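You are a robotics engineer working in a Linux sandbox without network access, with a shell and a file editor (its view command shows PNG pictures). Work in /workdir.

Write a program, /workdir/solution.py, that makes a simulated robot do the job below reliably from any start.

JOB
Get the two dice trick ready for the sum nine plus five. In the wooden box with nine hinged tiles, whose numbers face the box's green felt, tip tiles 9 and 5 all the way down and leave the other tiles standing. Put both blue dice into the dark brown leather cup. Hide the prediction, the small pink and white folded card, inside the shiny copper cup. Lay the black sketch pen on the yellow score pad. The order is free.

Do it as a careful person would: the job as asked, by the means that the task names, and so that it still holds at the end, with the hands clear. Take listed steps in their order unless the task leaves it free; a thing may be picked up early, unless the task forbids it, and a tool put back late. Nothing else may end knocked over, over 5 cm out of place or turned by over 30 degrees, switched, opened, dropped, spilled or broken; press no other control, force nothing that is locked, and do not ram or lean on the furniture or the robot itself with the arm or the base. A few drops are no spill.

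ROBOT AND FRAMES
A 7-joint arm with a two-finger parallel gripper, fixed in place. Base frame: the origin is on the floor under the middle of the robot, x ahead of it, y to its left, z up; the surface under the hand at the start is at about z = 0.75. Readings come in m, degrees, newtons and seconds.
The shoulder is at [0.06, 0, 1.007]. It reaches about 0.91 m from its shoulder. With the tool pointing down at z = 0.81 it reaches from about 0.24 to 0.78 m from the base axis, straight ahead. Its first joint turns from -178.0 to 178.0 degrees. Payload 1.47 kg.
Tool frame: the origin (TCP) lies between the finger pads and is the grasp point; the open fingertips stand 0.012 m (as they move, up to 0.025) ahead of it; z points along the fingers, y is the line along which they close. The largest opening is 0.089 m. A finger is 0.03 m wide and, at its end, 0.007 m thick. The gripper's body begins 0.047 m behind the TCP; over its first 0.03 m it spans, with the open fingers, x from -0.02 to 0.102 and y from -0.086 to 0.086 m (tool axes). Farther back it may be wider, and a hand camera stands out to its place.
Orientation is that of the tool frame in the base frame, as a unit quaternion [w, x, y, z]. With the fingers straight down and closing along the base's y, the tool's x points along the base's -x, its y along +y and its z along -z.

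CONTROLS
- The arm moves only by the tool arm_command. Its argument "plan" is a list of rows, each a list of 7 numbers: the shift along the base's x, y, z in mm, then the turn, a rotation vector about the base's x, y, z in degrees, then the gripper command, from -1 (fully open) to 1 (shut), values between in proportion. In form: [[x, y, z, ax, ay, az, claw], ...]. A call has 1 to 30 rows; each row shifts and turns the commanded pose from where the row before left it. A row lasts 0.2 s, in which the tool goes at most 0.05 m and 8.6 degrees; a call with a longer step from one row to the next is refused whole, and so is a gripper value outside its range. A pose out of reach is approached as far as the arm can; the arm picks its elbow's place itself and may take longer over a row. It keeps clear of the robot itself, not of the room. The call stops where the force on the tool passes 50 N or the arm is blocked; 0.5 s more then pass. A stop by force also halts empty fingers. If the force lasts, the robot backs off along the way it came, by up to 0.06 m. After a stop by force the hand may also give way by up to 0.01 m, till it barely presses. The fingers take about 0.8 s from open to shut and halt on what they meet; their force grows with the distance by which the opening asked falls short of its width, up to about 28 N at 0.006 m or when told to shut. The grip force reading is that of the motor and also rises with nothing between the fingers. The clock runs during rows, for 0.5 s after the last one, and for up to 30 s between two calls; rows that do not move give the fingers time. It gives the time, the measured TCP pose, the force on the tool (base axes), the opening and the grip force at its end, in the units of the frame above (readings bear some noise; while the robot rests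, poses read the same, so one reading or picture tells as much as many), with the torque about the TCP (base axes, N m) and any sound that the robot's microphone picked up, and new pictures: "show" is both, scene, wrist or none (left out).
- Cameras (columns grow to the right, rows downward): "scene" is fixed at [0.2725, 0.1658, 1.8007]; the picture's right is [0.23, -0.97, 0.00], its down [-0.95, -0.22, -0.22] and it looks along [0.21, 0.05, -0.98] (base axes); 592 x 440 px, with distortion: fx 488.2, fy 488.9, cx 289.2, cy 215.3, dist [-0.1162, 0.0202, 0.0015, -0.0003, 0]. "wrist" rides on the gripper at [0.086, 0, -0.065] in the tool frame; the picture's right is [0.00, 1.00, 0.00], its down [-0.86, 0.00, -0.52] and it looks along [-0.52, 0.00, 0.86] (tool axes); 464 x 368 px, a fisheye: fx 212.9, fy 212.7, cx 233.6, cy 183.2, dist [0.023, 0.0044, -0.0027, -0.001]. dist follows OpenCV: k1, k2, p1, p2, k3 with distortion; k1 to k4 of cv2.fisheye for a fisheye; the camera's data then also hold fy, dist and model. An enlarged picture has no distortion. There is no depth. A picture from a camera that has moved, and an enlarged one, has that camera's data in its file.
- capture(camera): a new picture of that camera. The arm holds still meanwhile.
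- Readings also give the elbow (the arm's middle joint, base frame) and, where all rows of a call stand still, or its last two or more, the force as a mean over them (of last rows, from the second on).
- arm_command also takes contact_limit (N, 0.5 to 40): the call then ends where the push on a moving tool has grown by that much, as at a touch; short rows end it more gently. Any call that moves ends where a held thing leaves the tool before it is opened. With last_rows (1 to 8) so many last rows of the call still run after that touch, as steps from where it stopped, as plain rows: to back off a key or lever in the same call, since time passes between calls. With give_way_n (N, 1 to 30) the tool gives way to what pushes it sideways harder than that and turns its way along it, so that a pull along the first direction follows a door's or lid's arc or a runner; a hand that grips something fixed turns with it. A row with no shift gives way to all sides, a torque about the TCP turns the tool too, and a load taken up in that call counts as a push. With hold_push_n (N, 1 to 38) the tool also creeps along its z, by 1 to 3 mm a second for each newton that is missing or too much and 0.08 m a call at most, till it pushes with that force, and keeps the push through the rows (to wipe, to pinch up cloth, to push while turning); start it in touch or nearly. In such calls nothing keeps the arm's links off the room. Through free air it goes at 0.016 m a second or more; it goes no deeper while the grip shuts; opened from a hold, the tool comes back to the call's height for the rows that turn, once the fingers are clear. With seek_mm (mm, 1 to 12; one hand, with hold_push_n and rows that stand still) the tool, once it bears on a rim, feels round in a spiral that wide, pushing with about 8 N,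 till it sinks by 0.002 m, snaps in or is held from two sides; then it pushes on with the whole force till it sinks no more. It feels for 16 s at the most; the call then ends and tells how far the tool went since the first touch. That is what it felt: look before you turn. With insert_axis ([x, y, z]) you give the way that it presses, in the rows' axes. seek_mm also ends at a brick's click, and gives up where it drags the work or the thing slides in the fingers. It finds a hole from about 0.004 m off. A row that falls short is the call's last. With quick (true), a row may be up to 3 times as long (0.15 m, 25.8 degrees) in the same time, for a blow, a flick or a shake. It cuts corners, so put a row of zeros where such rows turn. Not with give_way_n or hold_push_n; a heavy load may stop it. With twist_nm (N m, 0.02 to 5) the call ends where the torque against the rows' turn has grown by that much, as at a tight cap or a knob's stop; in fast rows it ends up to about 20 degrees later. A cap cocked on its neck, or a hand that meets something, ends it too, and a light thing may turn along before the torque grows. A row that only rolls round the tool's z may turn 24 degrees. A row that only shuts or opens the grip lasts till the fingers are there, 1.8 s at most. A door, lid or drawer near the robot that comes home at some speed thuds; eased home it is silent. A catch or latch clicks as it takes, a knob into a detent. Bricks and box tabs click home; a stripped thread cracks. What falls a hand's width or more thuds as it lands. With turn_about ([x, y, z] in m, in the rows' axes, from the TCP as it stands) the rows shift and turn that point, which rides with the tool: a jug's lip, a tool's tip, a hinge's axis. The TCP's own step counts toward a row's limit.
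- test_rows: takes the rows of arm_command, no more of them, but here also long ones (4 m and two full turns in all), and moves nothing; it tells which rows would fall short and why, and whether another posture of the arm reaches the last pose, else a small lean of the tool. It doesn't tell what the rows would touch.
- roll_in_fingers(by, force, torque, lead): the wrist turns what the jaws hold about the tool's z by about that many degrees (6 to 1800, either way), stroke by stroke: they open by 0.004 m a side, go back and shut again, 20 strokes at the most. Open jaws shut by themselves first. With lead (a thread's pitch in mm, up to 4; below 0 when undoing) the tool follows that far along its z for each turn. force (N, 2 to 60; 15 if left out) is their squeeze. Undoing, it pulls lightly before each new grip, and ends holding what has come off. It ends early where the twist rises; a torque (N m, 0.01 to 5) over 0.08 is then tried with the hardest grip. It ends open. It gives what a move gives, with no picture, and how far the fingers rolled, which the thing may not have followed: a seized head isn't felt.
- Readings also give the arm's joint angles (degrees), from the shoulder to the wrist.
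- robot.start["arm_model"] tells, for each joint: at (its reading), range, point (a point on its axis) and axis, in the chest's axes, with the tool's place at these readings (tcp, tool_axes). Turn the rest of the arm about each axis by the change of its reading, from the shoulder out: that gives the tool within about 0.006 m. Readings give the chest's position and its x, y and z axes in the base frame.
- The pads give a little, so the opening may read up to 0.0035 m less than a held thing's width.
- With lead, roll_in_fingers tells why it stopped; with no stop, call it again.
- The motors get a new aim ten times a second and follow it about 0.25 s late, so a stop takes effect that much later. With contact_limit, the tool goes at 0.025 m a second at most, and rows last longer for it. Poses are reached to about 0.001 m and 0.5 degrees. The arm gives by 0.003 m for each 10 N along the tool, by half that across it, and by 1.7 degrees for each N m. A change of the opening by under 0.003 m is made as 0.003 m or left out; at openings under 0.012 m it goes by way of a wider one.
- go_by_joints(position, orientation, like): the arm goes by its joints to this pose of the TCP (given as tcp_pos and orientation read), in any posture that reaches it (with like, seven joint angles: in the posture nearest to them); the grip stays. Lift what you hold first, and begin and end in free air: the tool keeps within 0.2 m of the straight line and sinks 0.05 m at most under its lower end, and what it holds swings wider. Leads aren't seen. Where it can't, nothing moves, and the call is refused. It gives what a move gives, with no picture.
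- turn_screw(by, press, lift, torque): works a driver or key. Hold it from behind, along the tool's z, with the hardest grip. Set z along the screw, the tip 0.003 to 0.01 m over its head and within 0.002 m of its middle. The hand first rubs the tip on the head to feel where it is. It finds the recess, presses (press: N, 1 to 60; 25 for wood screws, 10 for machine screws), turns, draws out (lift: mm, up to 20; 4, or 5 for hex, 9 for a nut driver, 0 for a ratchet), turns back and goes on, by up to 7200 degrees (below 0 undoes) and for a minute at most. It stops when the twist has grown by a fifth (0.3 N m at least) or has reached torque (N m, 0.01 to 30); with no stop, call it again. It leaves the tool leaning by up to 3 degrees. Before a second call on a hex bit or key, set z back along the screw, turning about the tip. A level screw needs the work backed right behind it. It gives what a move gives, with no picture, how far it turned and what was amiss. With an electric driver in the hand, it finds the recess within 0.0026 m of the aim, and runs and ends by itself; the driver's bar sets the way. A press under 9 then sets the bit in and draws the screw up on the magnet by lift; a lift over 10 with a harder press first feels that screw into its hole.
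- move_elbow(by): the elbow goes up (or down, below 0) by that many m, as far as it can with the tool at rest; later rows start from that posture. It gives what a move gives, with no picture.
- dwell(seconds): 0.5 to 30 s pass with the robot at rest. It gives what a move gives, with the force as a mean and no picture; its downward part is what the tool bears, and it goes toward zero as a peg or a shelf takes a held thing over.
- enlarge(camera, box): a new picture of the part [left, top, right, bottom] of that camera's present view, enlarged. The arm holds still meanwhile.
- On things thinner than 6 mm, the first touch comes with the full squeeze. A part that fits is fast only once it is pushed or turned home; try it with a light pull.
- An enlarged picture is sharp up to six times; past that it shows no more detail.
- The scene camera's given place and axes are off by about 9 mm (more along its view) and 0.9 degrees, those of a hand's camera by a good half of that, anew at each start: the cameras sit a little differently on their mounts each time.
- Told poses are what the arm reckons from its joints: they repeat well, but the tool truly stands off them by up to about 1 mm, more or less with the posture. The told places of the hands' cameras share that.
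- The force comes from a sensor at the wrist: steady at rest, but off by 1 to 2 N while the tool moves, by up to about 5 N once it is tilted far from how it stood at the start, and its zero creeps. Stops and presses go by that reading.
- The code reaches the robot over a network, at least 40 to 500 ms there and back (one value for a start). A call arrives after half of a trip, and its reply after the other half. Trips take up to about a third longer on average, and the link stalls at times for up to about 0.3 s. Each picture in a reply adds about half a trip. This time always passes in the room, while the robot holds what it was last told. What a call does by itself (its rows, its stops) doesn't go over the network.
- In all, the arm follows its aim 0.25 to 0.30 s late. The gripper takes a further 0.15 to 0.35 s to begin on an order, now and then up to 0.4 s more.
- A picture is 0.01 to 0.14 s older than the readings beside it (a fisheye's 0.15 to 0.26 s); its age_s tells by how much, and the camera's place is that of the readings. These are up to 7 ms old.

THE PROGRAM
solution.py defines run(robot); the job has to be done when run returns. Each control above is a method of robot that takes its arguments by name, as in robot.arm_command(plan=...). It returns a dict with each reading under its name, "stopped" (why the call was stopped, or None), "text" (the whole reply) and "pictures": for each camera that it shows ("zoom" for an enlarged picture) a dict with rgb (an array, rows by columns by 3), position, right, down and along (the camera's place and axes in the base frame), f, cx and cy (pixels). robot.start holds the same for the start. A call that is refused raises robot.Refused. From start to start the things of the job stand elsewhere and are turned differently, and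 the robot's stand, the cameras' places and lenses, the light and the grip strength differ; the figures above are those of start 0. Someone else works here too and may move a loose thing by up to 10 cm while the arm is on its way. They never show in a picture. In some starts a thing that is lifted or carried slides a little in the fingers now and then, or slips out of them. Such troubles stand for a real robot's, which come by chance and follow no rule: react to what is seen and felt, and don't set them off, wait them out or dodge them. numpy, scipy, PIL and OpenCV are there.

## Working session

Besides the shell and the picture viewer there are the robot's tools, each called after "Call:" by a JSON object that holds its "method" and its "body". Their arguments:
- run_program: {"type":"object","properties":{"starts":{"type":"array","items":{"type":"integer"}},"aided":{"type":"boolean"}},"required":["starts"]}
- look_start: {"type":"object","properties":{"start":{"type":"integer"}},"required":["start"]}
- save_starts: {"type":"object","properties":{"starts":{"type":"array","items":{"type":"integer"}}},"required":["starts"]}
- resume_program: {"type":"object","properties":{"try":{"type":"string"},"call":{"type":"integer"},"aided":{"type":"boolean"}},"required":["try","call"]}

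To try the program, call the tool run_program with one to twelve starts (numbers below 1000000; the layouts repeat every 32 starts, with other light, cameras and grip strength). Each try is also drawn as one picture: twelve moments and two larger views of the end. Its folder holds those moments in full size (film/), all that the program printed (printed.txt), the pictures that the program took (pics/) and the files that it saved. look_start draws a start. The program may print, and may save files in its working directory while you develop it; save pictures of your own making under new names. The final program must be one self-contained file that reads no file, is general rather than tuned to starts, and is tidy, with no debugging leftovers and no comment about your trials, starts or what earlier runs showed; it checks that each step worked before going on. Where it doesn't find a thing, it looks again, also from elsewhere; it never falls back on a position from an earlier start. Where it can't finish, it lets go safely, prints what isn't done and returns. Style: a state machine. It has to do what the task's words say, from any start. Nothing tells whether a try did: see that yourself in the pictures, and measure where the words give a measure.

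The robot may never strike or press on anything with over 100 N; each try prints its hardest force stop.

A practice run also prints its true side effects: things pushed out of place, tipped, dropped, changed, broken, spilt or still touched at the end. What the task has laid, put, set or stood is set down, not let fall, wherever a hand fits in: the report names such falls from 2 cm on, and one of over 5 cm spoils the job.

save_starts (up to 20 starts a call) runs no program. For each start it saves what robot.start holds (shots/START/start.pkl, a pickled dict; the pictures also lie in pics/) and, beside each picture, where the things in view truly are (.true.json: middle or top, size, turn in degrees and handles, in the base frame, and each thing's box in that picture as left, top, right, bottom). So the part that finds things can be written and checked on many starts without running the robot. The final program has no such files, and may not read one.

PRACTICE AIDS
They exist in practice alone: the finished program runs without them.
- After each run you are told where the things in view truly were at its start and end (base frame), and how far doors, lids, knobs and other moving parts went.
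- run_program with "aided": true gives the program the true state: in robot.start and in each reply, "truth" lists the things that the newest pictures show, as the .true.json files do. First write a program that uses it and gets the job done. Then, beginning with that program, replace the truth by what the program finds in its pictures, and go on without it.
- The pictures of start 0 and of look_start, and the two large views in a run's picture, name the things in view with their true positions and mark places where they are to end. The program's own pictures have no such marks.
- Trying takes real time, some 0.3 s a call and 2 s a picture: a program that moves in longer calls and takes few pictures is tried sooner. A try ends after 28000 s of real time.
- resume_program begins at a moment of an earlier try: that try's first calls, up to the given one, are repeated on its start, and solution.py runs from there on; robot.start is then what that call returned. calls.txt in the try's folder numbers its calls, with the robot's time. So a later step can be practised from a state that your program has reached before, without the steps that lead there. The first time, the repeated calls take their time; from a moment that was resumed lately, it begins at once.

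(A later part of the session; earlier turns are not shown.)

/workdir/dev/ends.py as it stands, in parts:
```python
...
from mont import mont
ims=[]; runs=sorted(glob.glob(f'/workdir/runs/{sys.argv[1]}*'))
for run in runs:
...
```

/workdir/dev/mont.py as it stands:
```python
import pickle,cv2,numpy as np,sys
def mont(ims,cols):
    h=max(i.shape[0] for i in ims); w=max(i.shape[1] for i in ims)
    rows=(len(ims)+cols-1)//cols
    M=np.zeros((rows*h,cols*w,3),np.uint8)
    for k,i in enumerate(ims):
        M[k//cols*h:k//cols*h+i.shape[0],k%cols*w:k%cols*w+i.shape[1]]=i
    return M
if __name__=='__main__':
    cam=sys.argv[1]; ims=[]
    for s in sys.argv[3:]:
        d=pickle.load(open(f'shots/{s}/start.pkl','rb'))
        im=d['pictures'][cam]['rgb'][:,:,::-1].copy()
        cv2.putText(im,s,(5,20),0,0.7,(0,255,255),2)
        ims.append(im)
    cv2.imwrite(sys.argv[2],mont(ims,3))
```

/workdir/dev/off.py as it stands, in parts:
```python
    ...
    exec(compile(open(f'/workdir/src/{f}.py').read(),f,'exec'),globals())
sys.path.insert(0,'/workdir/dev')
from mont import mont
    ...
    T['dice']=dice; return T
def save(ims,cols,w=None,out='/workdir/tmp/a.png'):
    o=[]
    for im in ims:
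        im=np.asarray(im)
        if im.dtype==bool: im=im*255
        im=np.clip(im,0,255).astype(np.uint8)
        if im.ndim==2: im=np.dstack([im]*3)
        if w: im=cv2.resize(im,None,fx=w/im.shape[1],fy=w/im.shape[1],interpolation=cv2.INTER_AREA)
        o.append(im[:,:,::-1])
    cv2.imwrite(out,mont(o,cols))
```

Call:
{"method": "run_program", "body": {"starts": [3200,3201,3205,3206,3207,3209,3210,3211,3213,3215,3216]}}

```text
start 3200: the program ran to its end; ended at 290 s after 197 calls; force stops 0; side effects: none; picture: runs/031_start3200/film.png
truly, at the start (base frame, m): number nine tile middle [0.491, 0.446, 0.789], turned to -0.0 degrees (shut 0.0, open 118.0); number five tile middle [0.575, 0.363, 0.789], turned to -0.0 degrees (shut 0.0, open 118.0); blue die middle [0.51, 0.331, 0.759], turned 13.0 degrees; dice cup middle [0.249, 0.551, 0.794], turned -100.0 degrees; blue die middle [0.494, 0.081, 0.759], turned 155.0 degrees; folded card middle [0.581, 0.219, 0.75], turned -178.0 degrees; conjuring cup middle [0.424, 0.615, 0.79], turned -62.0 degrees; black sketch pen middle [0.304, 0.325, 0.755], turned -40.0 degrees; score pad middle [0.607, -0.019, 0.754], turned -127.0 degrees; pen cap middle [0.261, 0.362, 0.755], turned -40.0 degrees; number eight tile middle [0.512, 0.425, 0.789], turned to -0.0 degrees (shut 0.0, open 118.0); number seven tile middle [0.533, 0.405, 0.789], turned to -0.0 degrees (shut 0.0, open 118.0); number six tile middle [0.554, 0.384, 0.789], turned to -0.0 degrees (shut 0.0, open 118.0); number four tile middle [0.595, 0.342, 0.789], turned to -0.0 degrees (shut 0.0, open 118.0); number three tile middle [0.616, 0.321, 0.789], turned to -0.0 degrees (shut 0.0, open 118.0); number tile box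 middle [0.622, 0.41, 0.768], turned 135.0 degrees
truly, at the end (base frame, m): number nine tile middle [0.511, 0.466, 0.766], turned to 118.0 degrees (shut 0.0, open 118.0); number five tile middle [0.594, 0.383, 0.766], turned to 118.0 degrees (shut 0.0, open 118.0); dice cup middle [0.249, 0.551, 0.794], turned -100.0 degrees; folded card middle [0.431, 0.611, 0.796], turned -110.0 degrees; conjuring cup middle [0.424, 0.615, 0.79], turned -62.0 degrees; black sketch pen middle [0.606, -0.019, 0.763], turned 163.0 degrees; score pad middle [0.607, -0.019, 0.754], turned -127.0 degrees; number eight tile middle [0.512, 0.425, 0.789], turned to -0.0 degrees (shut 0.0, open 118.0); number seven tile middle [0.533, 0.405, 0.789], turned to -0.0 degrees (shut 0.0, open 118.0); folded card leaf middle [0.422, 0.617, 0.786], turned to -1.9 degrees (shut -50.0, open 120.0); number six tile middle [0.554, 0.384, 0.789], turned to -0.0 degrees (shut 0.0, open 118.0); number four tile middle [0.595, 0.342, 0.789], turned to -0.0 degrees (shut 0.0, open 118.0); number tile box middle [0.622, 0.41, 0.768], turned 135.0 degrees; number three tile middle [0.616, 0.321, 0.789], turned to -0.0 degrees (shut 0.0, open 118.0); number two tile middle [0.637, 0.3, 0.789], turned to -0.0 degrees (shut 0.0, open 118.0); number one tile middle [0.658, 0.279, 0.789], turned to -0.0 degrees (shut 0.0, open 118.0)
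truly, parts that move: number nine tile turns from 0 (shut) to 118 (open) degrees: -0 at the start, -0 to 118 on the way, 118 at the end; number five tile turns from 0 (shut) to 118 (open) degrees: -0 at the start, -0 to 118 on the way, 118 at the end; number eight tile turns from 0 (shut) to 118 (open) degrees: -0 at the start, -0 to -0 on the way, -0 at the end; number seven tile turns from 0 (shut) to 118 (open) degrees: -0 at the start, -0 to -0 on the way, -0 at the end; number six tile turns from 0 (shut) to 118 (open) degrees: -0 at the start, -0 to -0 on the way, -0 at the end; number four tile turns from 0 (shut) to 118 (open) degrees: -0 at the start, -0 to -0 on the way, -0 at the end; number three tile turns from 0 (shut) to 118 (open) degrees: -0 at the start, -0 to -0 on the way, -0 at the end; number one tile turns from 0 (shut) to 118 (open) degrees: -0 at the start, -0 to -0 on the way, -0 at the end
pick: stopped in row 6: the held thing left the tool; the commanded pose is now the measured one
The trick is ready.

start 3201: the program ran to its end; ended at 274 s after 178 calls; force stops 0; side effects: none; picture: runs/031_start3201/film.png
truly, at the start (base frame, m): number nine tile middle [0.42, 0.446, 0.789], turned to -0.0 degrees (shut 0.0, open 118.0); number five tile middle [0.504, 0.363, 0.789], turned to -0.0 degrees (shut 0.0, open 118.0); blue die middle [0.481, 0.159, 0.759], turned 129.0 degrees; dice cup middle [0.096, 0.545, 0.794], turned 101.0 degrees; blue die middle [0.404, 0.196, 0.759], turned -38.0 degrees; folded card middle [0.503, 0.044, 0.75], turned -24.0 degrees; conjuring cup middle [0.295, 0.821, 0.79], turned 66.0 degrees; black sketch pen middle [0.234, 0.325, 0.755], turned -40.0 degrees; score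 pad middle [0.641, 0.075, 0.754], turned -151.0 degrees; folded card leaf middle [0.5, 0.037, 0.764], turned to 0.3 degrees (shut -50.0, open 120.0); number three tile middle [0.546, 0.321, 0.789], turned to -0.0 degrees (shut 0.0, open 118.0); number two tile middle [0.566, 0.3, 0.789], turned to -0.0 degrees (shut 0.0, open 118.0); number four tile middle [0.525, 0.342, 0.789], turned to -0.0 degrees (shut 0.0, open 118.0); number one tile middle [0.587, 0.279, 0.789], turned to -0.0 degrees (shut 0.0, open 118.0); number six tile middle [0.483, 0.384, 0.789], turned to -0.0 degrees (shut 0.0, open 118.0); number seven tile middle [0.462, 0.405, 0.789], turned to -0.0 degrees (shut 0.0, open 118.0)
truly, at the end (base frame, m): number nine tile middle [0.44, 0.466, 0.766], turned to 118.0 degrees (shut 0.0, open 118.0); number five tile middle [0.524, 0.383, 0.766], turned to 118.0 degrees (shut 0.0, open 118.0); dice cup middle [0.096, 0.544, 0.794], turned 101.0 degrees; folded card middle [0.3, 0.831, 0.775], turned 82.0 degrees; conjuring cup middle [0.295, 0.821, 0.79], turned 66.0 degrees; black sketch pen middle [0.637, 0.077, 0.763], turned 139.0 degrees; score pad middle [0.641, 0.075, 0.754], turned -151.0 degrees; number eight tile middle [0.441, 0.425, 0.789], turned to -0.0 degrees (shut 0.0, open 118.0); number seven tile middle [0.462, 0.405, 0.789], turned to -0.0 degrees (shut 0.0, open 118.0); number six tile middle [0.483, 0.384, 0.789], turned to -0.0 degrees (shut 0.0, open 118.0); number four tile middle [0.525, 0.342, 0.789], turned to -0.0 degrees (shut 0.0, open 118.0); number tile box middle [0.551, 0.41, 0.768], turned 135.0 degrees; number three tile middle [0.546, 0.321, 0.789], turned to -0.0 degrees (shut 0.0, open 118.0); number two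 tile middle [0.566, 0.3, 0.789], turned to -0.0 degrees (shut 0.0, open 118.0); number one tile middle [0.587, 0.279, 0.789], turned to -0.0 degrees (shut 0.0, open 118.0); playing card middle [0.7, 0.582, 0.771], turned -38.0 degrees
truly, parts that move: number nine tile turns from 0 (shut) to 118 (open) degrees: -0 at the start, -0 to 118 on the way, 118 at the end; number five tile turns from 0 (shut) to 118 (open) degrees: -0 at the start, -0 to 118 on the way, 118 at the end; folded card leaf turns from -50 (shut) to 120 (open) degrees: 0.3 at the start, -2.6 to 9.4 on the way, -2.6 at the end; number three tile turns from 0 (shut) to 118 (open) degrees: -0 at the start, -0 to -0 on the way, -0 at the end; number two tile turns from 0 (shut) to 118 (open) degrees: -0 at the start, -0 to -0 on the way, -0 at the end; number four tile turns from 0 (shut) to 118 (open) degrees: -0 at the start, -0 to -0 on the way, -0 at the end; number one tile turns from 0 (shut) to 118 (open) degrees: -0 at the start, -0 to -0 on the way, -0 at the end; number six tile turns from 0 (shut) to 118 (open) degrees: -0 at the start, -0 to -0 on the way, -0 at the end
The trick is ready.

start 3205: the program ran to its end; ended at 252 s after 179 calls; force stops 0; side effects: none; picture: runs/031_start3205/film.png
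truly, at the start (base frame, m): number nine tile middle [0.42, 0.446, 0.789], turned to -0.0 degrees (shut 0.0, open 118.0); number five tile middle [0.504, 0.363, 0.789], turned to -0.0 degrees (shut 0.0, open 118.0); blue die middle [0.307, 0.509, 0.759], turned 51.0 degrees; dice cup middle [0.34, 0.387, 0.794], turned -27.0 degrees; blue die middle [0.55, 0.173, 0.759], turned 96.0 degrees; folded card middle [0.455, 0.049, 0.75], turned -48.0 degrees; conjuring cup middle [0.18, 0.762, 0.79], turned 146.0 degrees; black sketch pen middle [0.234, 0.325, 0.755], turned -40.0 degrees; score pad middle [0.764, -0.076, 0.754], turned -91.0 degrees; pen cap middle [0.19, 0.362, 0.755], turned -40.0 degrees
truly, at the end (base frame, m): number nine tile middle [0.44, 0.466, 0.766], turned to 118.0 degrees (shut 0.0, open 118.0); number five tile middle [0.524, 0.383, 0.766], turned to 118.0 degrees (shut 0.0, open 118.0); blue die middle [0.329, 0.373, 0.764], turned 145.0 degrees; dice cup middle [0.34, 0.387, 0.794], turned -27.0 degrees; folded card middle [0.169, 0.766, 0.776], turned 7.0 degrees; conjuring cup middle [0.18, 0.762, 0.79], turned 146.0 degrees; black sketch pen middle [0.759, -0.078, 0.763], turned -161.0 degrees; score pad middle [0.764, -0.076, 0.754], turned -91.0 degrees; number eight tile middle [0.441, 0.425, 0.789], turned to -0.0 degrees (shut 0.0, open 118.0); number seven tile middle [0.462, 0.405, 0.789], turned to -0.0 degrees (shut 0.0, open 118.0); number six tile middle [0.483, 0.384, 0.789], turned to -0.0 degrees (shut 0.0, open 118.0); number four tile middle [0.525, 0.342, 0.789], turned to -0.0 degrees (shut 0.0, open 118.0); number tile box middle [0.551, 0.41, 0.768], turned 135.0 degrees; number three tile middle [0.546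, 0.321, 0.789], turned to -0.0 degrees (shut 0.0, open 118.0); number two tile middle [0.566, 0.3, 0.789], turned to -0.0 degrees (shut 0.0, open 118.0); number one tile middle [0.587, 0.279, 0.789], turned to -0.0 degrees (shut 0.0, open 118.0)
truly, parts that move: number nine tile turns from 0 (shut) to 118 (open) degrees: -0 at the start, -0 to 118 on the way, 118 at the end; number five tile turns from 0 (shut) to 118 (open) degrees: -0 at the start, -0 to 118 on the way, 118 at the end; number eight tile turns from 0 (shut) to 118 (open) degrees: -0 at the start, -0 to -0 on the way, -0 at the end; number seven tile turns from 0 (shut) to 118 (open) degrees: -0 at the start, -0 to -0 on the way, -0 at the end; number six tile turns from 0 (shut) to 118 (open) degrees: -0 at the start, -0 to -0 on the way, -0 at the end; number four tile turns from 0 (shut) to 118 (open) degrees: -0 at the start, -0 to -0 on the way, -0 at the end; number three tile turns from 0 (shut) to 118 (open) degrees: -0 at the start, -0 to -0 on the way, -0 at the end; number two tile turns from 0 (shut) to 118 (open) degrees: -0 at the start, -0 to -0 on the way, -0 at the end
The trick is ready.

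start 3206: the program ran to its end; ended at 256 s after 178 calls; force stops 0; side effects: none; picture: runs/031_start3206/film.png
truly, at the start (base frame, m): number nine tile middle [0.456, 0.411, 0.789], turned to -0.0 degrees (shut 0.0, open 118.0); number five tile middle [0.539, 0.327, 0.789], turned to -0.0 degrees (shut 0.0, open 118.0); blue die middle [0.501, 0.213, 0.759], turned -152.0 degrees; dice cup middle [0.11, 0.444, 0.794], turned 53.0 degrees; blue die middle [0.649, 0.191, 0.759], turned 1.0 degrees; folded card middle [0.565, 0.125, 0.75], turned -135.0 degrees; conjuring cup middle [0.407, 0.767, 0.79], turned 69.0 degrees; black sketch pen middle [0.269, 0.289, 0.755], turned -40.0 degrees; score pad middle [0.755, -0.025, 0.754], turned -27.0 degrees; number eight tile middle [0.477, 0.39, 0.789], turned to -0.0 degrees (shut 0.0, open 118.0); number seven tile middle [0.498, 0.369, 0.789], turned to -0.0 degrees (shut 0.0, open 118.0); number six tile middle [0.519, 0.348, 0.789], turned to -0.0 degrees (shut 0.0, open 118.0); number four tile middle [0.56, 0.306, 0.789], turned to -0.0 degrees (shut 0.0, open 118.0); number three tile middle [0.581, 0.286, 0.789], turned to -0.0 degrees (shut 0.0, open 118.0); number two tile middle [0.602, 0.265, 0.789], turned to -0.0 degrees (shut 0.0, open 118.0); number tile box middle [0.587, 0.375, 0.768], turned 135.0 degrees
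truly, at the end (base frame, m): number nine tile middle [0.476, 0.43, 0.766], turned to 118.0 degrees (shut 0.0, open 118.0); number five tile middle [0.559, 0.347, 0.766], turned to 118.0 degrees (shut 0.0, open 118.0); dice cup middle [0.11, 0.444, 0.794], turned 53.0 degrees; folded card middle [0.409, 0.766, 0.785], turned -121.0 degrees; conjuring cup middle [0.407, 0.767, 0.79], turned 69.0 degrees; black sketch pen middle [0.75, -0.028, 0.763], turned -137.0 degrees; score pad middle [0.755, -0.025, 0.754], turned -27.0 degrees; number eight tile middle [0.477, 0.39, 0.789], turned to -0.0 degrees (shut 0.0, open 118.0); number seven tile middle [0.498, 0.369, 0.789], turned to -0.0 degrees (shut 0.0, open 118.0); number six tile middle [0.519, 0.348, 0.789], turned to -0.0 degrees (shut 0.0, open 118.0); number four tile middle [0.56, 0.306, 0.789], turned to -0.0 degrees (shut 0.0, open 118.0); number tile box middle [0.587, 0.375, 0.768], turned 135.0 degrees; number three tile middle [0.581, 0.286, 0.789], turned to -0.0 degrees (shut 0.0, open 118.0); number two tile middle [0.602, 0.265, 0.789], turned to -0.0 degrees (shut 0.0, open 118.0); number one tile middle [0.623, 0.244, 0.789], turned to -0.0 degrees (shut 0.0, open 118.0); folded card leaf middle [0.399, 0.773, 0.789], turned to -10.9 degrees (shut -50.0, open 120.0)
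truly, parts that move: number nine tile turns from 0 (shut) to 118 (open) degrees: -0 at the start, -0 to 118 on the way, 118 at the end; number five tile turns from 0 (shut) to 118 (open) degrees: -0 at the start, -0 to 118 on the way, 118 at the end; number eight tile turns from 0 (shut) to 118 (open) degrees: -0 at the start, -0 to -0 on the way, -0 at the end; number seven tile turns from 0 (shut) to 118 (open) degrees: -0 at the start, -0 to -0 on the way, -0 at the end; number six tile turns from 0 (shut) to 118 (open) degrees: -0 at the start, -0 to -0 on the way, -0 at the end; number four tile turns from 0 (shut) to 118 (open) degrees: -0 at the start, -0 to -0 on the way, -0 at the end; number three tile turns from 0 (shut) to 118 (open) degrees: -0 at the start, -0 to -0 on the way, -0 at the end; number two tile turns from 0 (shut) to 118 (open) degrees: -0 at the start, -0 to -0 on the way, -0 at the end
The trick is ready.

start 3207: the program ran to its end; ended at 436 s after 248 calls; force stops 0; side effects: none; picture: runs/031_start3207/film.png
truly, at the start (base frame, m): number nine tile middle [0.42, 0.446, 0.789], turned to -0.0 degrees (shut 0.0, open 118.0); number five tile middle [0.504, 0.363, 0.789], turned to -0.0 degrees (shut 0.0, open 118.0); blue die middle [0.409, 0.342, 0.759], turned -35.0 degrees; dice cup middle [0.205, 0.581, 0.794], turned 60.0 degrees; blue die middle [0.394, 0.172, 0.759], turned 147.0 degrees; folded card middle [0.36, 0.376, 0.75], turned -24.0 degrees; conjuring cup middle [0.297, 0.82, 0.79], turned 48.0 degrees; black sketch pen middle [0.234, 0.325, 0.755], turned -40.0 degrees; score pad middle [0.685, -0.093, 0.754], turned -15.0 degrees; number two tile middle [0.566, 0.3, 0.789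], turned to -0.0 degrees (shut 0.0, open 118.0); number three tile middle [0.546, 0.321, 0.789], turned to -0.0 degrees (shut 0.0, open 118.0); number one tile middle [0.587, 0.279, 0.789], turned to -0.0 degrees (shut 0.0, open 118.0); number four tile middle [0.525, 0.342, 0.789], turned to -0.0 degrees (shut 0.0, open 118.0); folded card leaf middle [0.357, 0.37, 0.764], turned to 0.3 degrees (shut -50.0, open 120.0); number six tile middle [0.483, 0.384, 0.789], turned to -0.0 degrees (shut 0.0, open 118.0); number seven tile middle [0.462, 0.405, 0.789], turned to -0.0 degrees (shut 0.0, open 118.0)
truly, at the end (base frame, m): number nine tile middle [0.44, 0.466, 0.766], turned to 118.0 degrees (shut 0.0, open 118.0); number five tile middle [0.524, 0.383, 0.766], turned to 118.0 degrees (shut 0.0, open 118.0); dice cup middle [0.205, 0.581, 0.794], turned 60.0 degrees; folded card middle [0.285, 0.825, 0.779], turned 56.0 degrees; conjuring cup middle [0.297, 0.82, 0.79], turned 48.0 degrees; black sketch pen middle [0.683, -0.097, 0.763], turned -35.0 degrees; score pad middle [0.685, -0.093, 0.754], turned -15.0 degrees; number eight tile middle [0.441, 0.425, 0.789], turned to -0.0 degrees (shut 0.0, open 118.0); number seven tile middle [0.462, 0.405, 0.789], turned to -0.0 degrees (shut 0.0, open 118.0); number six tile middle [0.483, 0.384, 0.789], turned to -0.0 degrees (shut 0.0, open 118.0); number four tile middle [0.525, 0.342, 0.789], turned to -0.0 degrees (shut 0.0, open 118.0); number tile box middle [0.551, 0.41, 0.768], turned 135.0 degrees; number three tile middle [0.546, 0.321, 0.789], turned to -0.0 degrees (shut 0.0, open 118.0); number two tile middle [0.566, 0.3, 0.789], turned to -0.0 degrees (shut 0.0, open 118.0); number one tile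 middle [0.587, 0.279, 0.789], turned to -0.0 degrees (shut 0.0, open 118.0); playing card middle [0.7, 0.582, 0.771], turned -38.0 degrees
truly, parts that move: number nine tile turns from 0 (shut) to 118 (open) degrees: -0 at the start, -0 to 118 on the way, 118 at the end; number five tile turns from 0 (shut) to 118 (open) degrees: -0 at the start, -0 to 118 on the way, 118 at the end; number two tile turns from 0 (shut) to 118 (open) degrees: -0 at the start, -0 to -0 on the way, -0 at the end; number three tile turns from 0 (shut) to 118 (open) degrees: -0 at the start, -0 to -0 on the way, -0 at the end; number one tile turns from 0 (shut) to 118 (open) degrees: -0 at the start, -0 to -0 on the way, -0 at the end; number four tile turns from 0 (shut) to 118 (open) degrees: -0 at the start, -0 to -0 on the way, -0 at the end; folded card leaf turns from -50 (shut) to 120 (open) degrees: 0.3 at the start, -3.8 to 5.2 on the way, -3.8 at the end; number six tile turns from 0 (shut) to 118 (open) degrees: -0 at the start, -0 to -0 on the way, -0 at the end
deliver: stopped in row 4: the held thing left the tool; the commanded pose is now the measured one
deliver: stopped in row 11: the held thing left the tool; the commanded pose is now the measured one
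deliver: stopped in row 3: the held thing left the tool; the commanded pose is now the measured one
The trick is ready.

start 3209: the program ran to its end; ended at 319 s after 177 calls; force stops 0; side effects: none; picture: runs/031_start3209/film.png
truly, at the start (base frame, m): number nine tile middle [0.385, 0.482, 0.789], turned to -0.0 degrees (shut 0.0, open 118.0); number five tile middle [0.469, 0.398, 0.789], turned to -0.0 degrees (shut 0.0, open 118.0); blue die middle [0.156, 0.499, 0.759], turned -138.0 degrees; dice cup middle [0.092, 0.573, 0.794], turned 65.0 degrees; blue die middle [0.38, 0.159, 0.759], turned 77.0 degrees; folded card middle [0.387, 0.363, 0.75], turned -137.0 degrees; conjuring cup middle [0.26, 0.676, 0.79], turned -138.0 degrees; black sketch pen middle [0.198, 0.36, 0.755], turned -40.0 degrees; score pad middle [0.59, 0.064, 0.754], turned 64.0 degrees; pen cap middle [0.155, 0.397, 0.755], turned -40.0 degrees
truly, at the end (base frame, m): number nine tile middle [0.405, 0.501, 0.766], turned to 118.0 degrees (shut 0.0, open 118.0); number five tile middle [0.488, 0.418, 0.766], turned to 118.0 degrees (shut 0.0, open 118.0); dice cup middle [0.092, 0.573, 0.794], turned 65.0 degrees; conjuring cup middle [0.26, 0.676, 0.79], turned -138.0 degrees; black sketch pen middle [0.585, 0.066, 0.763], turned 174.0 degrees; score pad middle [0.59, 0.064, 0.754], turned 64.0 degrees; number eight tile middle [0.406, 0.461, 0.789], turned to -0.0 degrees (shut 0.0, open 118.0); number seven tile middle [0.427, 0.44, 0.789], turned to -0.0 degrees (shut 0.0, open 118.0); number six tile middle [0.448, 0.419, 0.789], turned to -0.0 degrees (shut 0.0, open 118.0); number four tile middle [0.489, 0.377, 0.789], turned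 to -0.0 degrees (shut 0.0, open 118.0); number three tile middle [0.51, 0.356, 0.789], turned to -0.0 degrees (shut 0.0, open 118.0); number tile box middle [0.516, 0.446, 0.768], turned 135.0 degrees; number two tile middle [0.531, 0.336, 0.789], turned to -0.0 degrees (shut 0.0, open 118.0); number one tile middle [0.552, 0.315, 0.789], turned to -0.0 degrees (shut 0.0, open 118.0); folded card leaf middle [0.261, 0.685, 0.776], turned to -0.9 degrees (shut -50.0, open 120.0); playing card middle [0.665, 0.618, 0.771], turned -38.0 degrees
truly, parts that move: number nine tile turns from 0 (shut) to 118 (open) degrees: -0 at the start, -0 to 118 on the way, 118 at the end; number five tile turns from 0 (shut) to 118 (open) degrees: -0 at the start, -0 to 118 on the way, 118 at the end; number eight tile turns from 0 (shut) to 118 (open) degrees: -0 at the start, -0 to -0 on the way, -0 at the end; number seven tile turns from 0 (shut) to 118 (open) degrees: -0 at the start, -0 to -0 on the way, -0 at the end; folded card leaf turns from -50 (shut) to 120 (open) degrees: 0.3 at the start, -0.9 to 9.6 on the way, -0.9 at the end; number six tile turns from 0 (shut) to 118 (open) degrees: -0 at the start, -0 to -0 on the way, -0 at the end; number four tile turns from 0 (shut) to 118 (open) degrees: -0 at the start, -0 to -0 on the way, -0 at the end; number three tile turns from 0 (shut) to 118 (open) degrees: -0 at the start, -0 to -0 on the way, -0 at the end
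The trick is ready.

start 3210: the program ran to its end; ended at 234 s after 178 calls; force stops 0; side effects: none; picture: runs/031_start3210/film.png
truly, at the start (base frame, m): number nine tile middle [0.491, 0.517, 0.789], turned to -0.0 degrees (shut 0.0, open 118.0); number five tile middle [0.575, 0.434, 0.789], turned to -0.0 degrees (shut 0.0, open 118.0); blue die middle [0.311, 0.315, 0.759], turned -143.0 degrees; dice cup middle [0.254, 0.607, 0.794], turned -143.0 degrees; blue die middle [0.369, 0.301, 0.759], turned -120.0 degrees; folded card middle [0.437, 0.462, 0.75], turned 124.0 degrees; conjuring cup middle [0.254, 0.814, 0.79], turned 151.0 degrees; black sketch pen middle [0.304, 0.395, 0.755], turned -40.0 degrees; score pad middle [0.75, 0.166, 0.754], turned -102.0 degrees; pen cap middle [0.261, 0.432, 0.755], turned -40.0 degrees; folded card leaf middle [0.443, 0.466, 0.764], turned to 0.3 degrees (shut -50.0, open 120.0)
truly, at the end (base frame, m): number nine tile middle [0.511, 0.537, 0.766], turned to 118.0 degrees (shut 0.0, open 118.0); number five tile middle [0.594, 0.453, 0.766], turned to 118.0 degrees (shut 0.0, open 118.0); dice cup middle [0.254, 0.607, 0.794], turned -143.0 degrees; blue die middle [0.262, 0.618, 0.764], turned 2.0 degrees; folded card middle [0.252, 0.816, 0.789], turned 100.0 degrees; conjuring cup middle [0.254, 0.814, 0.79], turned 151.0 degrees; black sketch pen middle [0.745, 0.169, 0.763], turned 149.0 degrees; score pad middle [0.75, 0.166, 0.754], turned -102.0 degrees; number eight tile middle [0.512, 0.496, 0.789], turned to -0.0 degrees (shut 0.0, open 118.0); number seven tile middle [0.533, 0.475, 0.789], turned to -0.0 degrees (shut 0.0, open 118.0); number six tile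 middle [0.554, 0.454, 0.789], turned to -0.0 degrees (shut 0.0, open 118.0); number four tile middle [0.595, 0.413, 0.789], turned to -0.0 degrees (shut 0.0, open 118.0); number three tile middle [0.616, 0.392, 0.789], turned to -0.0 degrees (shut 0.0, open 118.0); number tile box middle [0.622, 0.481, 0.768], turned 135.0 degrees; number two tile middle [0.637, 0.371, 0.789], turned to -0.0 degrees (shut 0.0, open 118.0); number one tile middle [0.658, 0.35, 0.789], turned to -0.0 degrees (shut 0.0, open 118.0)
truly, parts that move: number nine tile turns from 0 (shut) to 118 (open) degrees: -0 at the start, -0 to 118 on the way, 118 at the end; number five tile turns from 0 (shut) to 118 (open) degrees: -0 at the start, -0 to 118 on the way, 118 at the end; folded card leaf turns from -50 (shut) to 120 (open) degrees: 0.3 at the start, -5.8 to 2.2 on the way, -5.8 at the end; number eight tile turns from 0 (shut) to 118 (open) degrees: -0 at the start, -0 to -0 on the way, -0 at the end; number seven tile turns from 0 (shut) to 118 (open) degrees: -0 at the start, -0 to -0 on the way, -0 at the end; number six tile turns from 0 (shut) to 118 (open) degrees: -0 at the start, -0 to -0 on the way, -0 at the end; number four tile turns from 0 (shut) to 118 (open) degrees: -0 at the start, -0 to -0 on the way, -0 at the end; number three tile turns from 0 (shut) to 118 (open) degrees: -0 at the start, -0 to -0 on the way, -0 at the end
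The trick is ready.

start 3211: the program ran to its end; ended at 279 s after 177 calls; force stops 0; side effects: none; picture: runs/031_start3211/film.png
truly, at the start (base frame, m): number nine tile middle [0.385, 0.482, 0.789], turned to -0.0 degrees (shut 0.0, open 118.0); number five tile middle [0.469, 0.398, 0.789], turned to -0.0 degrees (shut 0.0, open 118.0); blue die middle [0.281, 0.279, 0.759], turned -46.0 degrees; dice cup middle [0.256, 0.455, 0.794], turned 66.0 degrees; blue die middle [0.419, 0.084, 0.759], turned 15.0 degrees; folded card middle [0.342, 0.353, 0.75], turned -45.0 degrees; conjuring cup middle [0.295, 0.729, 0.79], turned 99.0 degrees; black sketch pen middle [0.198, 0.36, 0.755], turned -40.0 degrees; score pad middle [0.618, 0.193, 0.754], turned -131.0 degrees; folded card leaf middle [0.336, 0.348, 0.764], turned to 0.3 degrees (shut -50.0, open 120.0); number six tile middle [0.448, 0.419, 0.789], turned to -0.0 degrees (shut 0.0, open 118.0); number seven tile middle [0.427, 0.44, 0.789], turned to -0.0 degrees (shut 0.0, open 118.0); number four tile middle [0.489, 0.377, 0.789], turned to -0.0 degrees (shut 0.0, open 118.0); number eight tile middle [0.406, 0.461, 0.789], turned to -0.0 degrees (shut 0.0, open 118.0); number three tile middle [0.51, 0.356, 0.789], turned to -0.0 degrees (shut 0.0, open 118.0); number two tile middle [0.531, 0.336, 0.789], turned to -0.0 degrees (shut 0.0, open 118.0)
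truly, at the end (base frame, m): number nine tile middle [0.405, 0.501, 0.766], turned to 118.0 degrees (shut 0.0, open 118.0); number five tile middle [0.488, 0.418, 0.766], turned to 118.0 degrees (shut 0.0, open 118.0); blue die middle [0.247, 0.436, 0.764], turned -22.0 degrees; dice cup middle [0.256, 0.455, 0.794], turned 66.0 degrees; blue die middle [0.254, 0.452, 0.764], turned 69.0 degrees; folded card middle [0.3, 0.734, 0.776], turned -23.0 degrees; conjuring cup middle [0.295, 0.729, 0.79], turned 99.0 degrees; black sketch pen middle [0.614, 0.193, 0.763], turned 160.0 degrees; score pad middle [0.618, 0.193, 0.754], turned -131.0 degrees; number eight tile middle [0.406, 0.461, 0.789], turned to -0.0 degrees (shut 0.0, open 118.0); number seven tile middle [0.427, 0.44, 0.789], turned to -0.0 degrees (shut 0.0, open 118.0); number six tile middle [0.448, 0.419, 0.789], turned to -0.0 degrees (shut 0.0, open 118.0); number four tile middle [0.489, 0.377, 0.789], turned to -0.0 degrees (shut 0.0, open 118.0); number three tile middle [0.51, 0.356, 0.789], turned to -0.0 degrees (shut 0.0, open 118.0); number tile box middle [0.516, 0.446, 0.768], turned 135.0 degrees; number two tile middle [0.531, 0.336, 0.789], turned to -0.0 degrees (shut 0.0, open 118.0)
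truly, parts that move: number nine tile turns from 0 (shut) to 118 (open) degrees: -0 at the start, -0 to 118 on the way, 118 at the end; number five tile turns from 0 (shut) to 118 (open) degrees: -0 at the start, -0 to 118 on the way, 118 at the end; folded card leaf turns from -50 (shut) to 120 (open) degrees: 0.3 at the start, -3.1 to 12 on the way, -3.1 at the end; number six tile turns from 0 (shut) to 118 (open) degrees: -0 at the start, -0 to -0 on the way, -0 at the end; number seven tile turns from 0 (shut) to 118 (open) degrees: -0 at the start, -0 to -0 on the way, -0 at the end; number four tile turns from 0 (shut) to 118 (open) degrees: -0 at the start, -0 to -0 on the way, -0 at the end; number eight tile turns from 0 (shut) to 118 (open) degrees: -0 at the start, -0 to -0 on the way, -0 at the end; number three tile turns from 0 (shut) to 118 (open) degrees: -0 at the start, -0 to -0 on the way, -0 at the end
The trick is ready.

start 3213: the program ran to its end; ended at 246 s after 177 calls; force stops 0; side effects: none; picture: runs/031_start3213/film.png
truly, at the start (base frame, m): number nine tile middle [0.527, 0.34, 0.789], turned to -0.0 degrees (shut 0.0, open 118.0); number five tile middle [0.61, 0.257, 0.789], turned to -0.0 degrees (shut 0.0, open 118.0); blue die middle [0.341, 0.316, 0.759], turned -22.0 degrees; dice cup middle [0.399, 0.363, 0.794], turned 133.0 degrees; blue die middle [0.442, 0.219, 0.759], turned 48.0 degrees; folded card middle [0.583, 0.105, 0.75], turned 119.0 degrees; conjuring cup middle [0.584, 0.579, 0.79], turned 159.0 degrees; black sketch pen middle [0.34, 0.219, 0.755], turned -40.0 degrees; score pad middle [0.744, 0.036, 0.754], turned -89.0 degrees; pen cap middle [0.296, 0.256, 0.755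], turned -40.0 degrees
truly, at the end (base frame, m): number nine tile middle [0.546, 0.36, 0.766], turned to 118.0 degrees (shut 0.0, open 118.0); number five tile middle [0.63, 0.277, 0.766], turned to 118.0 degrees (shut 0.0, open 118.0); blue die middle [0.394, 0.356, 0.764], turned -42.0 degrees; dice cup middle [0.399, 0.363, 0.794], turned 133.0 degrees; folded card middle [0.584, 0.576, 0.79], turned -129.0 degrees; conjuring cup middle [0.584, 0.579, 0.79], turned 159.0 degrees; black sketch pen middle [0.748, 0.036, 0.763], turned 21.0 degrees; score pad middle [0.744, 0.036, 0.754], turned -89.0 degrees; folded card leaf middle [0.58, 0.586, 0.801], turned to 1.5 degrees (shut -50.0, open 120.0); number eight tile middle [0.547, 0.319, 0.789], turned to -0.0 degrees (shut 0.0, open 118.0); number seven tile middle [0.568, 0.298, 0.789], turned to -0.0 degrees (shut 0.0, open 118.0); number six tile middle [0.589, 0.278, 0.789], turned to -0.0 degrees (shut 0.0, open 118.0); number tile box middle [0.657, 0.304, 0.768], turned 135.0 degrees; number four tile middle [0.631, 0.236, 0.789], turned to -0.0 degrees (shut 0.0, open 118.0); number three tile middle [0.652, 0.215, 0.789], turned to -0.0 degrees (shut 0.0, open 118.0)
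truly, parts that move: number nine tile turns from 0 (shut) to 118 (open) degrees: -0 at the start, -0 to 118 on the way, 118 at the end; number five tile turns from 0 (shut) to 118 (open) degrees: -0 at the start, -0 to 118 on the way, 118 at the end; dice drawer slides from 0 (shut) to 300 (open) mm: 0 at the start, 0 to 0 on the way, 0 at the end; number eight tile turns from 0 (shut) to 118 (open) degrees: -0 at the start, -0 to -0 on the way, -0 at the end; number seven tile turns from 0 (shut) to 118 (open) degrees: -0 at the start, -0 to -0 on the way, -0 at the end; number six tile turns from 0 (shut) to 118 (open) degrees: -0 at the start, -0 to -0 on the way, -0 at the end; number four tile turns from 0 (shut) to 118 (open) degrees: -0 at the start, -0 to -0 on the way, -0 at the end; number three tile turns from 0 (shut) to 118 (open) degrees: -0 at the start, -0 to -0 on the way, -0 at the end
The trick is ready.

start 3215: the program ran to its end; ended at 266 s after 179 calls; force stops 0; side effects: none; picture: runs/031_start3215/film.png
truly, at the start (base frame, m): number nine tile middle [0.527, 0.34, 0.789], turned to -0.0 degrees (shut 0.0, open 118.0); number five tile middle [0.61, 0.257, 0.789], turned to -0.0 degrees (shut 0.0, open 118.0); blue die middle [0.537, 0.091, 0.759], turned 20.0 degrees; dice cup middle [0.329, 0.501, 0.794], turned -127.0 degrees; blue die middle [0.694, 0.062, 0.759], turned 51.0 degrees; folded card middle [0.633, -0.157, 0.75], turned 159.0 degrees; conjuring cup middle [0.554, 0.695, 0.79], turned 112.0 degrees; black sketch pen middle [0.34, 0.219, 0.755], turned -40.0 degrees; score pad middle [0.845, -0.187, 0.754], turned -177.0 degrees; pen cap middle [0.296, 0.256, 0.755], turned -40.0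 degrees; number seven tile middle [0.568, 0.298, 0.789], turned to -0.0 degrees (shut 0.0, open 118.0); number six tile middle [0.589, 0.278, 0.789], turned to -0.0 degrees (shut 0.0, open 118.0); number eight tile middle [0.547, 0.319, 0.789], turned to -0.0 degrees (shut 0.0, open 118.0); number four tile middle [0.631, 0.236, 0.789], turned to -0.0 degrees (shut 0.0, open 118.0)
truly, at the end (base frame, m): number nine tile middle [0.546, 0.36, 0.766], turned to 118.0 degrees (shut 0.0, open 118.0); number five tile middle [0.63, 0.277, 0.766], turned to 118.0 degrees (shut 0.0, open 118.0); blue die middle [0.328, 0.499, 0.764], turned 67.0 degrees; dice cup middle [0.329, 0.501, 0.794], turned -127.0 degrees; blue die middle [0.323, 0.48, 0.764], turned 160.0 degrees; folded card middle [0.557, 0.691, 0.785], turned -134.0 degrees; conjuring cup middle [0.554, 0.695, 0.79], turned 112.0 degrees; black sketch pen middle [0.849, -0.187, 0.763], turned 73.0 degrees; score pad middle [0.845, -0.187, 0.754], turned -177.0 degrees; number eight tile middle [0.547, 0.319, 0.789], turned to -0.0 degrees (shut 0.0, open 118.0); number seven tile middle [0.568, 0.298, 0.789], turned to -0.0 degrees (shut 0.0, open 118.0); number six tile middle [0.589, 0.278, 0.789], turned to -0.0 degrees (shut 0.0, open 118.0); folded card leaf middle [0.548, 0.7, 0.789], turned to -8.5 degrees (shut -50.0, open 120.0); number tile box middle [0.657, 0.304, 0.768], turned 135.0 degrees; number four tile middle [0.631, 0.236, 0.789], turned to -0.0 degrees (shut 0.0, open 118.0); number three tile middle [0.652, 0.215, 0.789], turned to -0.0 degrees (shut 0.0, open 118.0)
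truly, parts that move: number nine tile turns from 0 (shut) to 118 (open) degrees: -0 at the start, -0 to 118 on the way, 118 at the end; number five tile turns from 0 (shut) to 118 (open) degrees: -0 at the start, -0 to 118 on the way, 118 at the end; number seven tile turns from 0 (shut) to 118 (open) degrees: -0 at the start, -0 to -0 on the way, -0 at the end; number six tile turns from 0 (shut) to 118 (open) degrees: -0 at the start, -0 to -0 on the way, -0 at the end; number eight tile turns from 0 (shut) to 118 (open) degrees: -0 at the start, -0 to -0 on the way, -0 at the end; number four tile turns from 0 (shut) to 118 (open) degrees: -0 at the start, -0 to -0 on the way, -0 at the end; dice drawer slides from 0 (shut) to 300 (open) mm: 0 at the start, 0 to 0 on the way, 0 at the end; number three tile turns from 0 (shut) to 118 (open) degrees: -0 at the start, -0 to -0 on the way, -0 at the end
The trick is ready.

start 3216: the program ran to its end; ended at 243 s after 177 calls; force stops 0; side effects: none; picture: runs/031_start3216/film.png
truly, at the start (base frame, m): number nine tile middle [0.456, 0.482, 0.789], turned to -0.0 degrees (shut 0.0, open 118.0); number five tile middle [0.539, 0.398, 0.789], turned to -0.0 degrees (shut 0.0, open 118.0); blue die middle [0.381, 0.434, 0.759], turned 136.0 degrees; dice cup middle [0.24, 0.547, 0.794], turned 121.0 degrees; blue die middle [0.572, 0.263, 0.759], turned 2.0 degrees; folded card middle [0.399, 0.168, 0.75], turned 2.0 degrees; conjuring cup middle [0.208, 0.71, 0.79], turned 16.0 degrees; black sketch pen middle [0.269, 0.36, 0.755], turned -40.0 degrees; score pad middle [0.679, -0.008, 0.754], turned 172.0 degrees; folded card leaf middle [0.399, 0.161, 0.764], turned to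 0.3 degrees (shut -50.0, open 120.0); number seven tile middle [0.497, 0.44, 0.789], turned to -0.0 degrees (shut 0.0, open 118.0); number eight tile middle [0.477, 0.461, 0.789], turned to -0.0 degrees (shut 0.0, open 118.0); number six tile middle [0.518, 0.419, 0.789], turned to -0.0 degrees (shut 0.0, open 118.0); pen cap middle [0.225, 0.397, 0.755], turned -40.0 degrees; number four tile middle [0.56, 0.377, 0.789], turned to -0.0 degrees (shut 0.0, open 118.0); number three tile middle [0.581, 0.356, 0.789], turned to -0.0 degrees (shut 0.0, open 118.0)
truly, at the end (base frame, m): number nine tile middle [0.476, 0.501, 0.766], turned to 118.0 degrees (shut 0.0, open 118.0); number five tile middle [0.559, 0.418, 0.766], turned to 118.0 degrees (shut 0.0, open 118.0); blue die middle [0.233, 0.527, 0.764], turned 165.0 degrees; dice cup middle [0.24, 0.547, 0.794], turned 121.0 degrees; blue die middle [0.219, 0.548, 0.764], turned 90.0 degrees; folded card middle [0.214, 0.714, 0.776], turned -46.0 degrees; conjuring cup middle [0.208, 0.71, 0.79], turned 16.0 degrees; black sketch pen middle [0.677, -0.012, 0.763], turned -118.0 degrees; score pad middle [0.679, -0.008, 0.754], turned 172.0 degrees; number eight tile middle [0.477, 0.461, 0.789], turned to -0.0 degrees (shut 0.0, open 118.0); number seven tile middle [0.497, 0.44, 0.789], turned to -0.0 degrees (shut 0.0, open 118.0); number six tile middle [0.518, 0.419, 0.789], turned to -0.0 degrees (shut 0.0, open 118.0); number four tile middle [0.56, 0.377, 0.789], turned to -0.0 degrees (shut 0.0, open 118.0); number three tile middle [0.581, 0.356, 0.789], turned to -0.0 degrees (shut 0.0, open 118.0); number tile box middle [0.587, 0.446, 0.768], turned 135.0 degrees; number two tile middle [0.602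, 0.336, 0.789], turned to -0.0 degrees (shut 0.0, open 118.0)
truly, parts that move: number nine tile turns from 0 (shut) to 118 (open) degrees: -0 at the start, -0 to 118 on the way, 118 at the end; number five tile turns from 0 (shut) to 118 (open) degrees: -0 at the start, -0 to 118 on the way, 118 at the end; folded card leaf turns from -50 (shut) to 120 (open) degrees: 0.3 at the start, -3.1 to 5.6 on the way, -3.1 at the end; number seven tile turns from 0 (shut) to 118 (open) degrees: -0 at the start, -0 to -0 on the way, -0 at the end; number eight tile turns from 0 (shut) to 118 (open) degrees: -0 at the start, -0 to -0 on the way, -0 at the end; number six tile turns from 0 (shut) to 118 (open) degrees: -0 at the start, -0 to -0 on the way, -0 at the end; number four tile turns from 0 (shut) to 118 (open) degrees: -0 at the start, -0 to -0 on the way, -0 at the end; number three tile turns from 0 (shut) to 118 (open) degrees: -0 at the start, -0 to -0 on the way, -0 at the end
The trick is ready.
```

```bash
cd /workdir; cmp solution.py runs/031_start3200/solution.py && echo same; cat > dev/final_ends.py <<'E'
import sys,glob,cv2,numpy as np
sys.path.insert(0,'/workdir/dev')
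from mont import mont
ims=[]
for run in sorted(glob.glob(f'/workdir/runs/{sys.argv[1]}*')):
    zs=sorted(glob.glob(run+'/pics/*_zoom.png'),key=lambda p:int(p.split('/')[-1].split('_')[0]))[-3:]
    for k,z in enumerate(zs):
        im=cv2.imread(z); h,w=im.shape[:2]
        if k<2: im=im[h//6:5*h//6,w//6:5*w//6]
        im=cv2.resize(255*(im/255)**(0.55 if k<2 else 1),(150,150),interpolation=cv2.INTER_AREA).astype(np.uint8)
        cv2.putText(im,run.split('start')[1],(3,12),0,0.45,(0,255,255),1); ims.append(im)
cv2.imwrite('/workdir/tmp/a.png',mont(ims,9))
E
python3 dev/final_ends.py 031; for s in 3200 3207; do echo $s; cat runs/031_start$s/printed.txt | cut -c1-120; grep -n -i "left the tool\|thud" runs/031_start$s/calls.txt | cut -c1-200; done; sed -n 1,6p runs/031_start3207/calls.txt | cut -c1-200
```

```text
same
3200
pick: stopped in row 6: the held thing left the tool; the commanded pose is now the measured one
The trick is ready.
3207
deliver: stopped in row 4: the held thing left the tool; the commanded pose is now the measured one
deliver: stopped in row 11: the held thing left the tool; the commanded pose is now the measured one
deliver: stopped in row 3: the held thing left the tool; the commanded pose is now the measured one
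The trick is ready.
1 3.6 s go_by_joints
2 4.9 s arm_command
3 5.2 s capture
4 8.0 s arm_command
5 8.3 s capture
6 11.1 s arm_command
```

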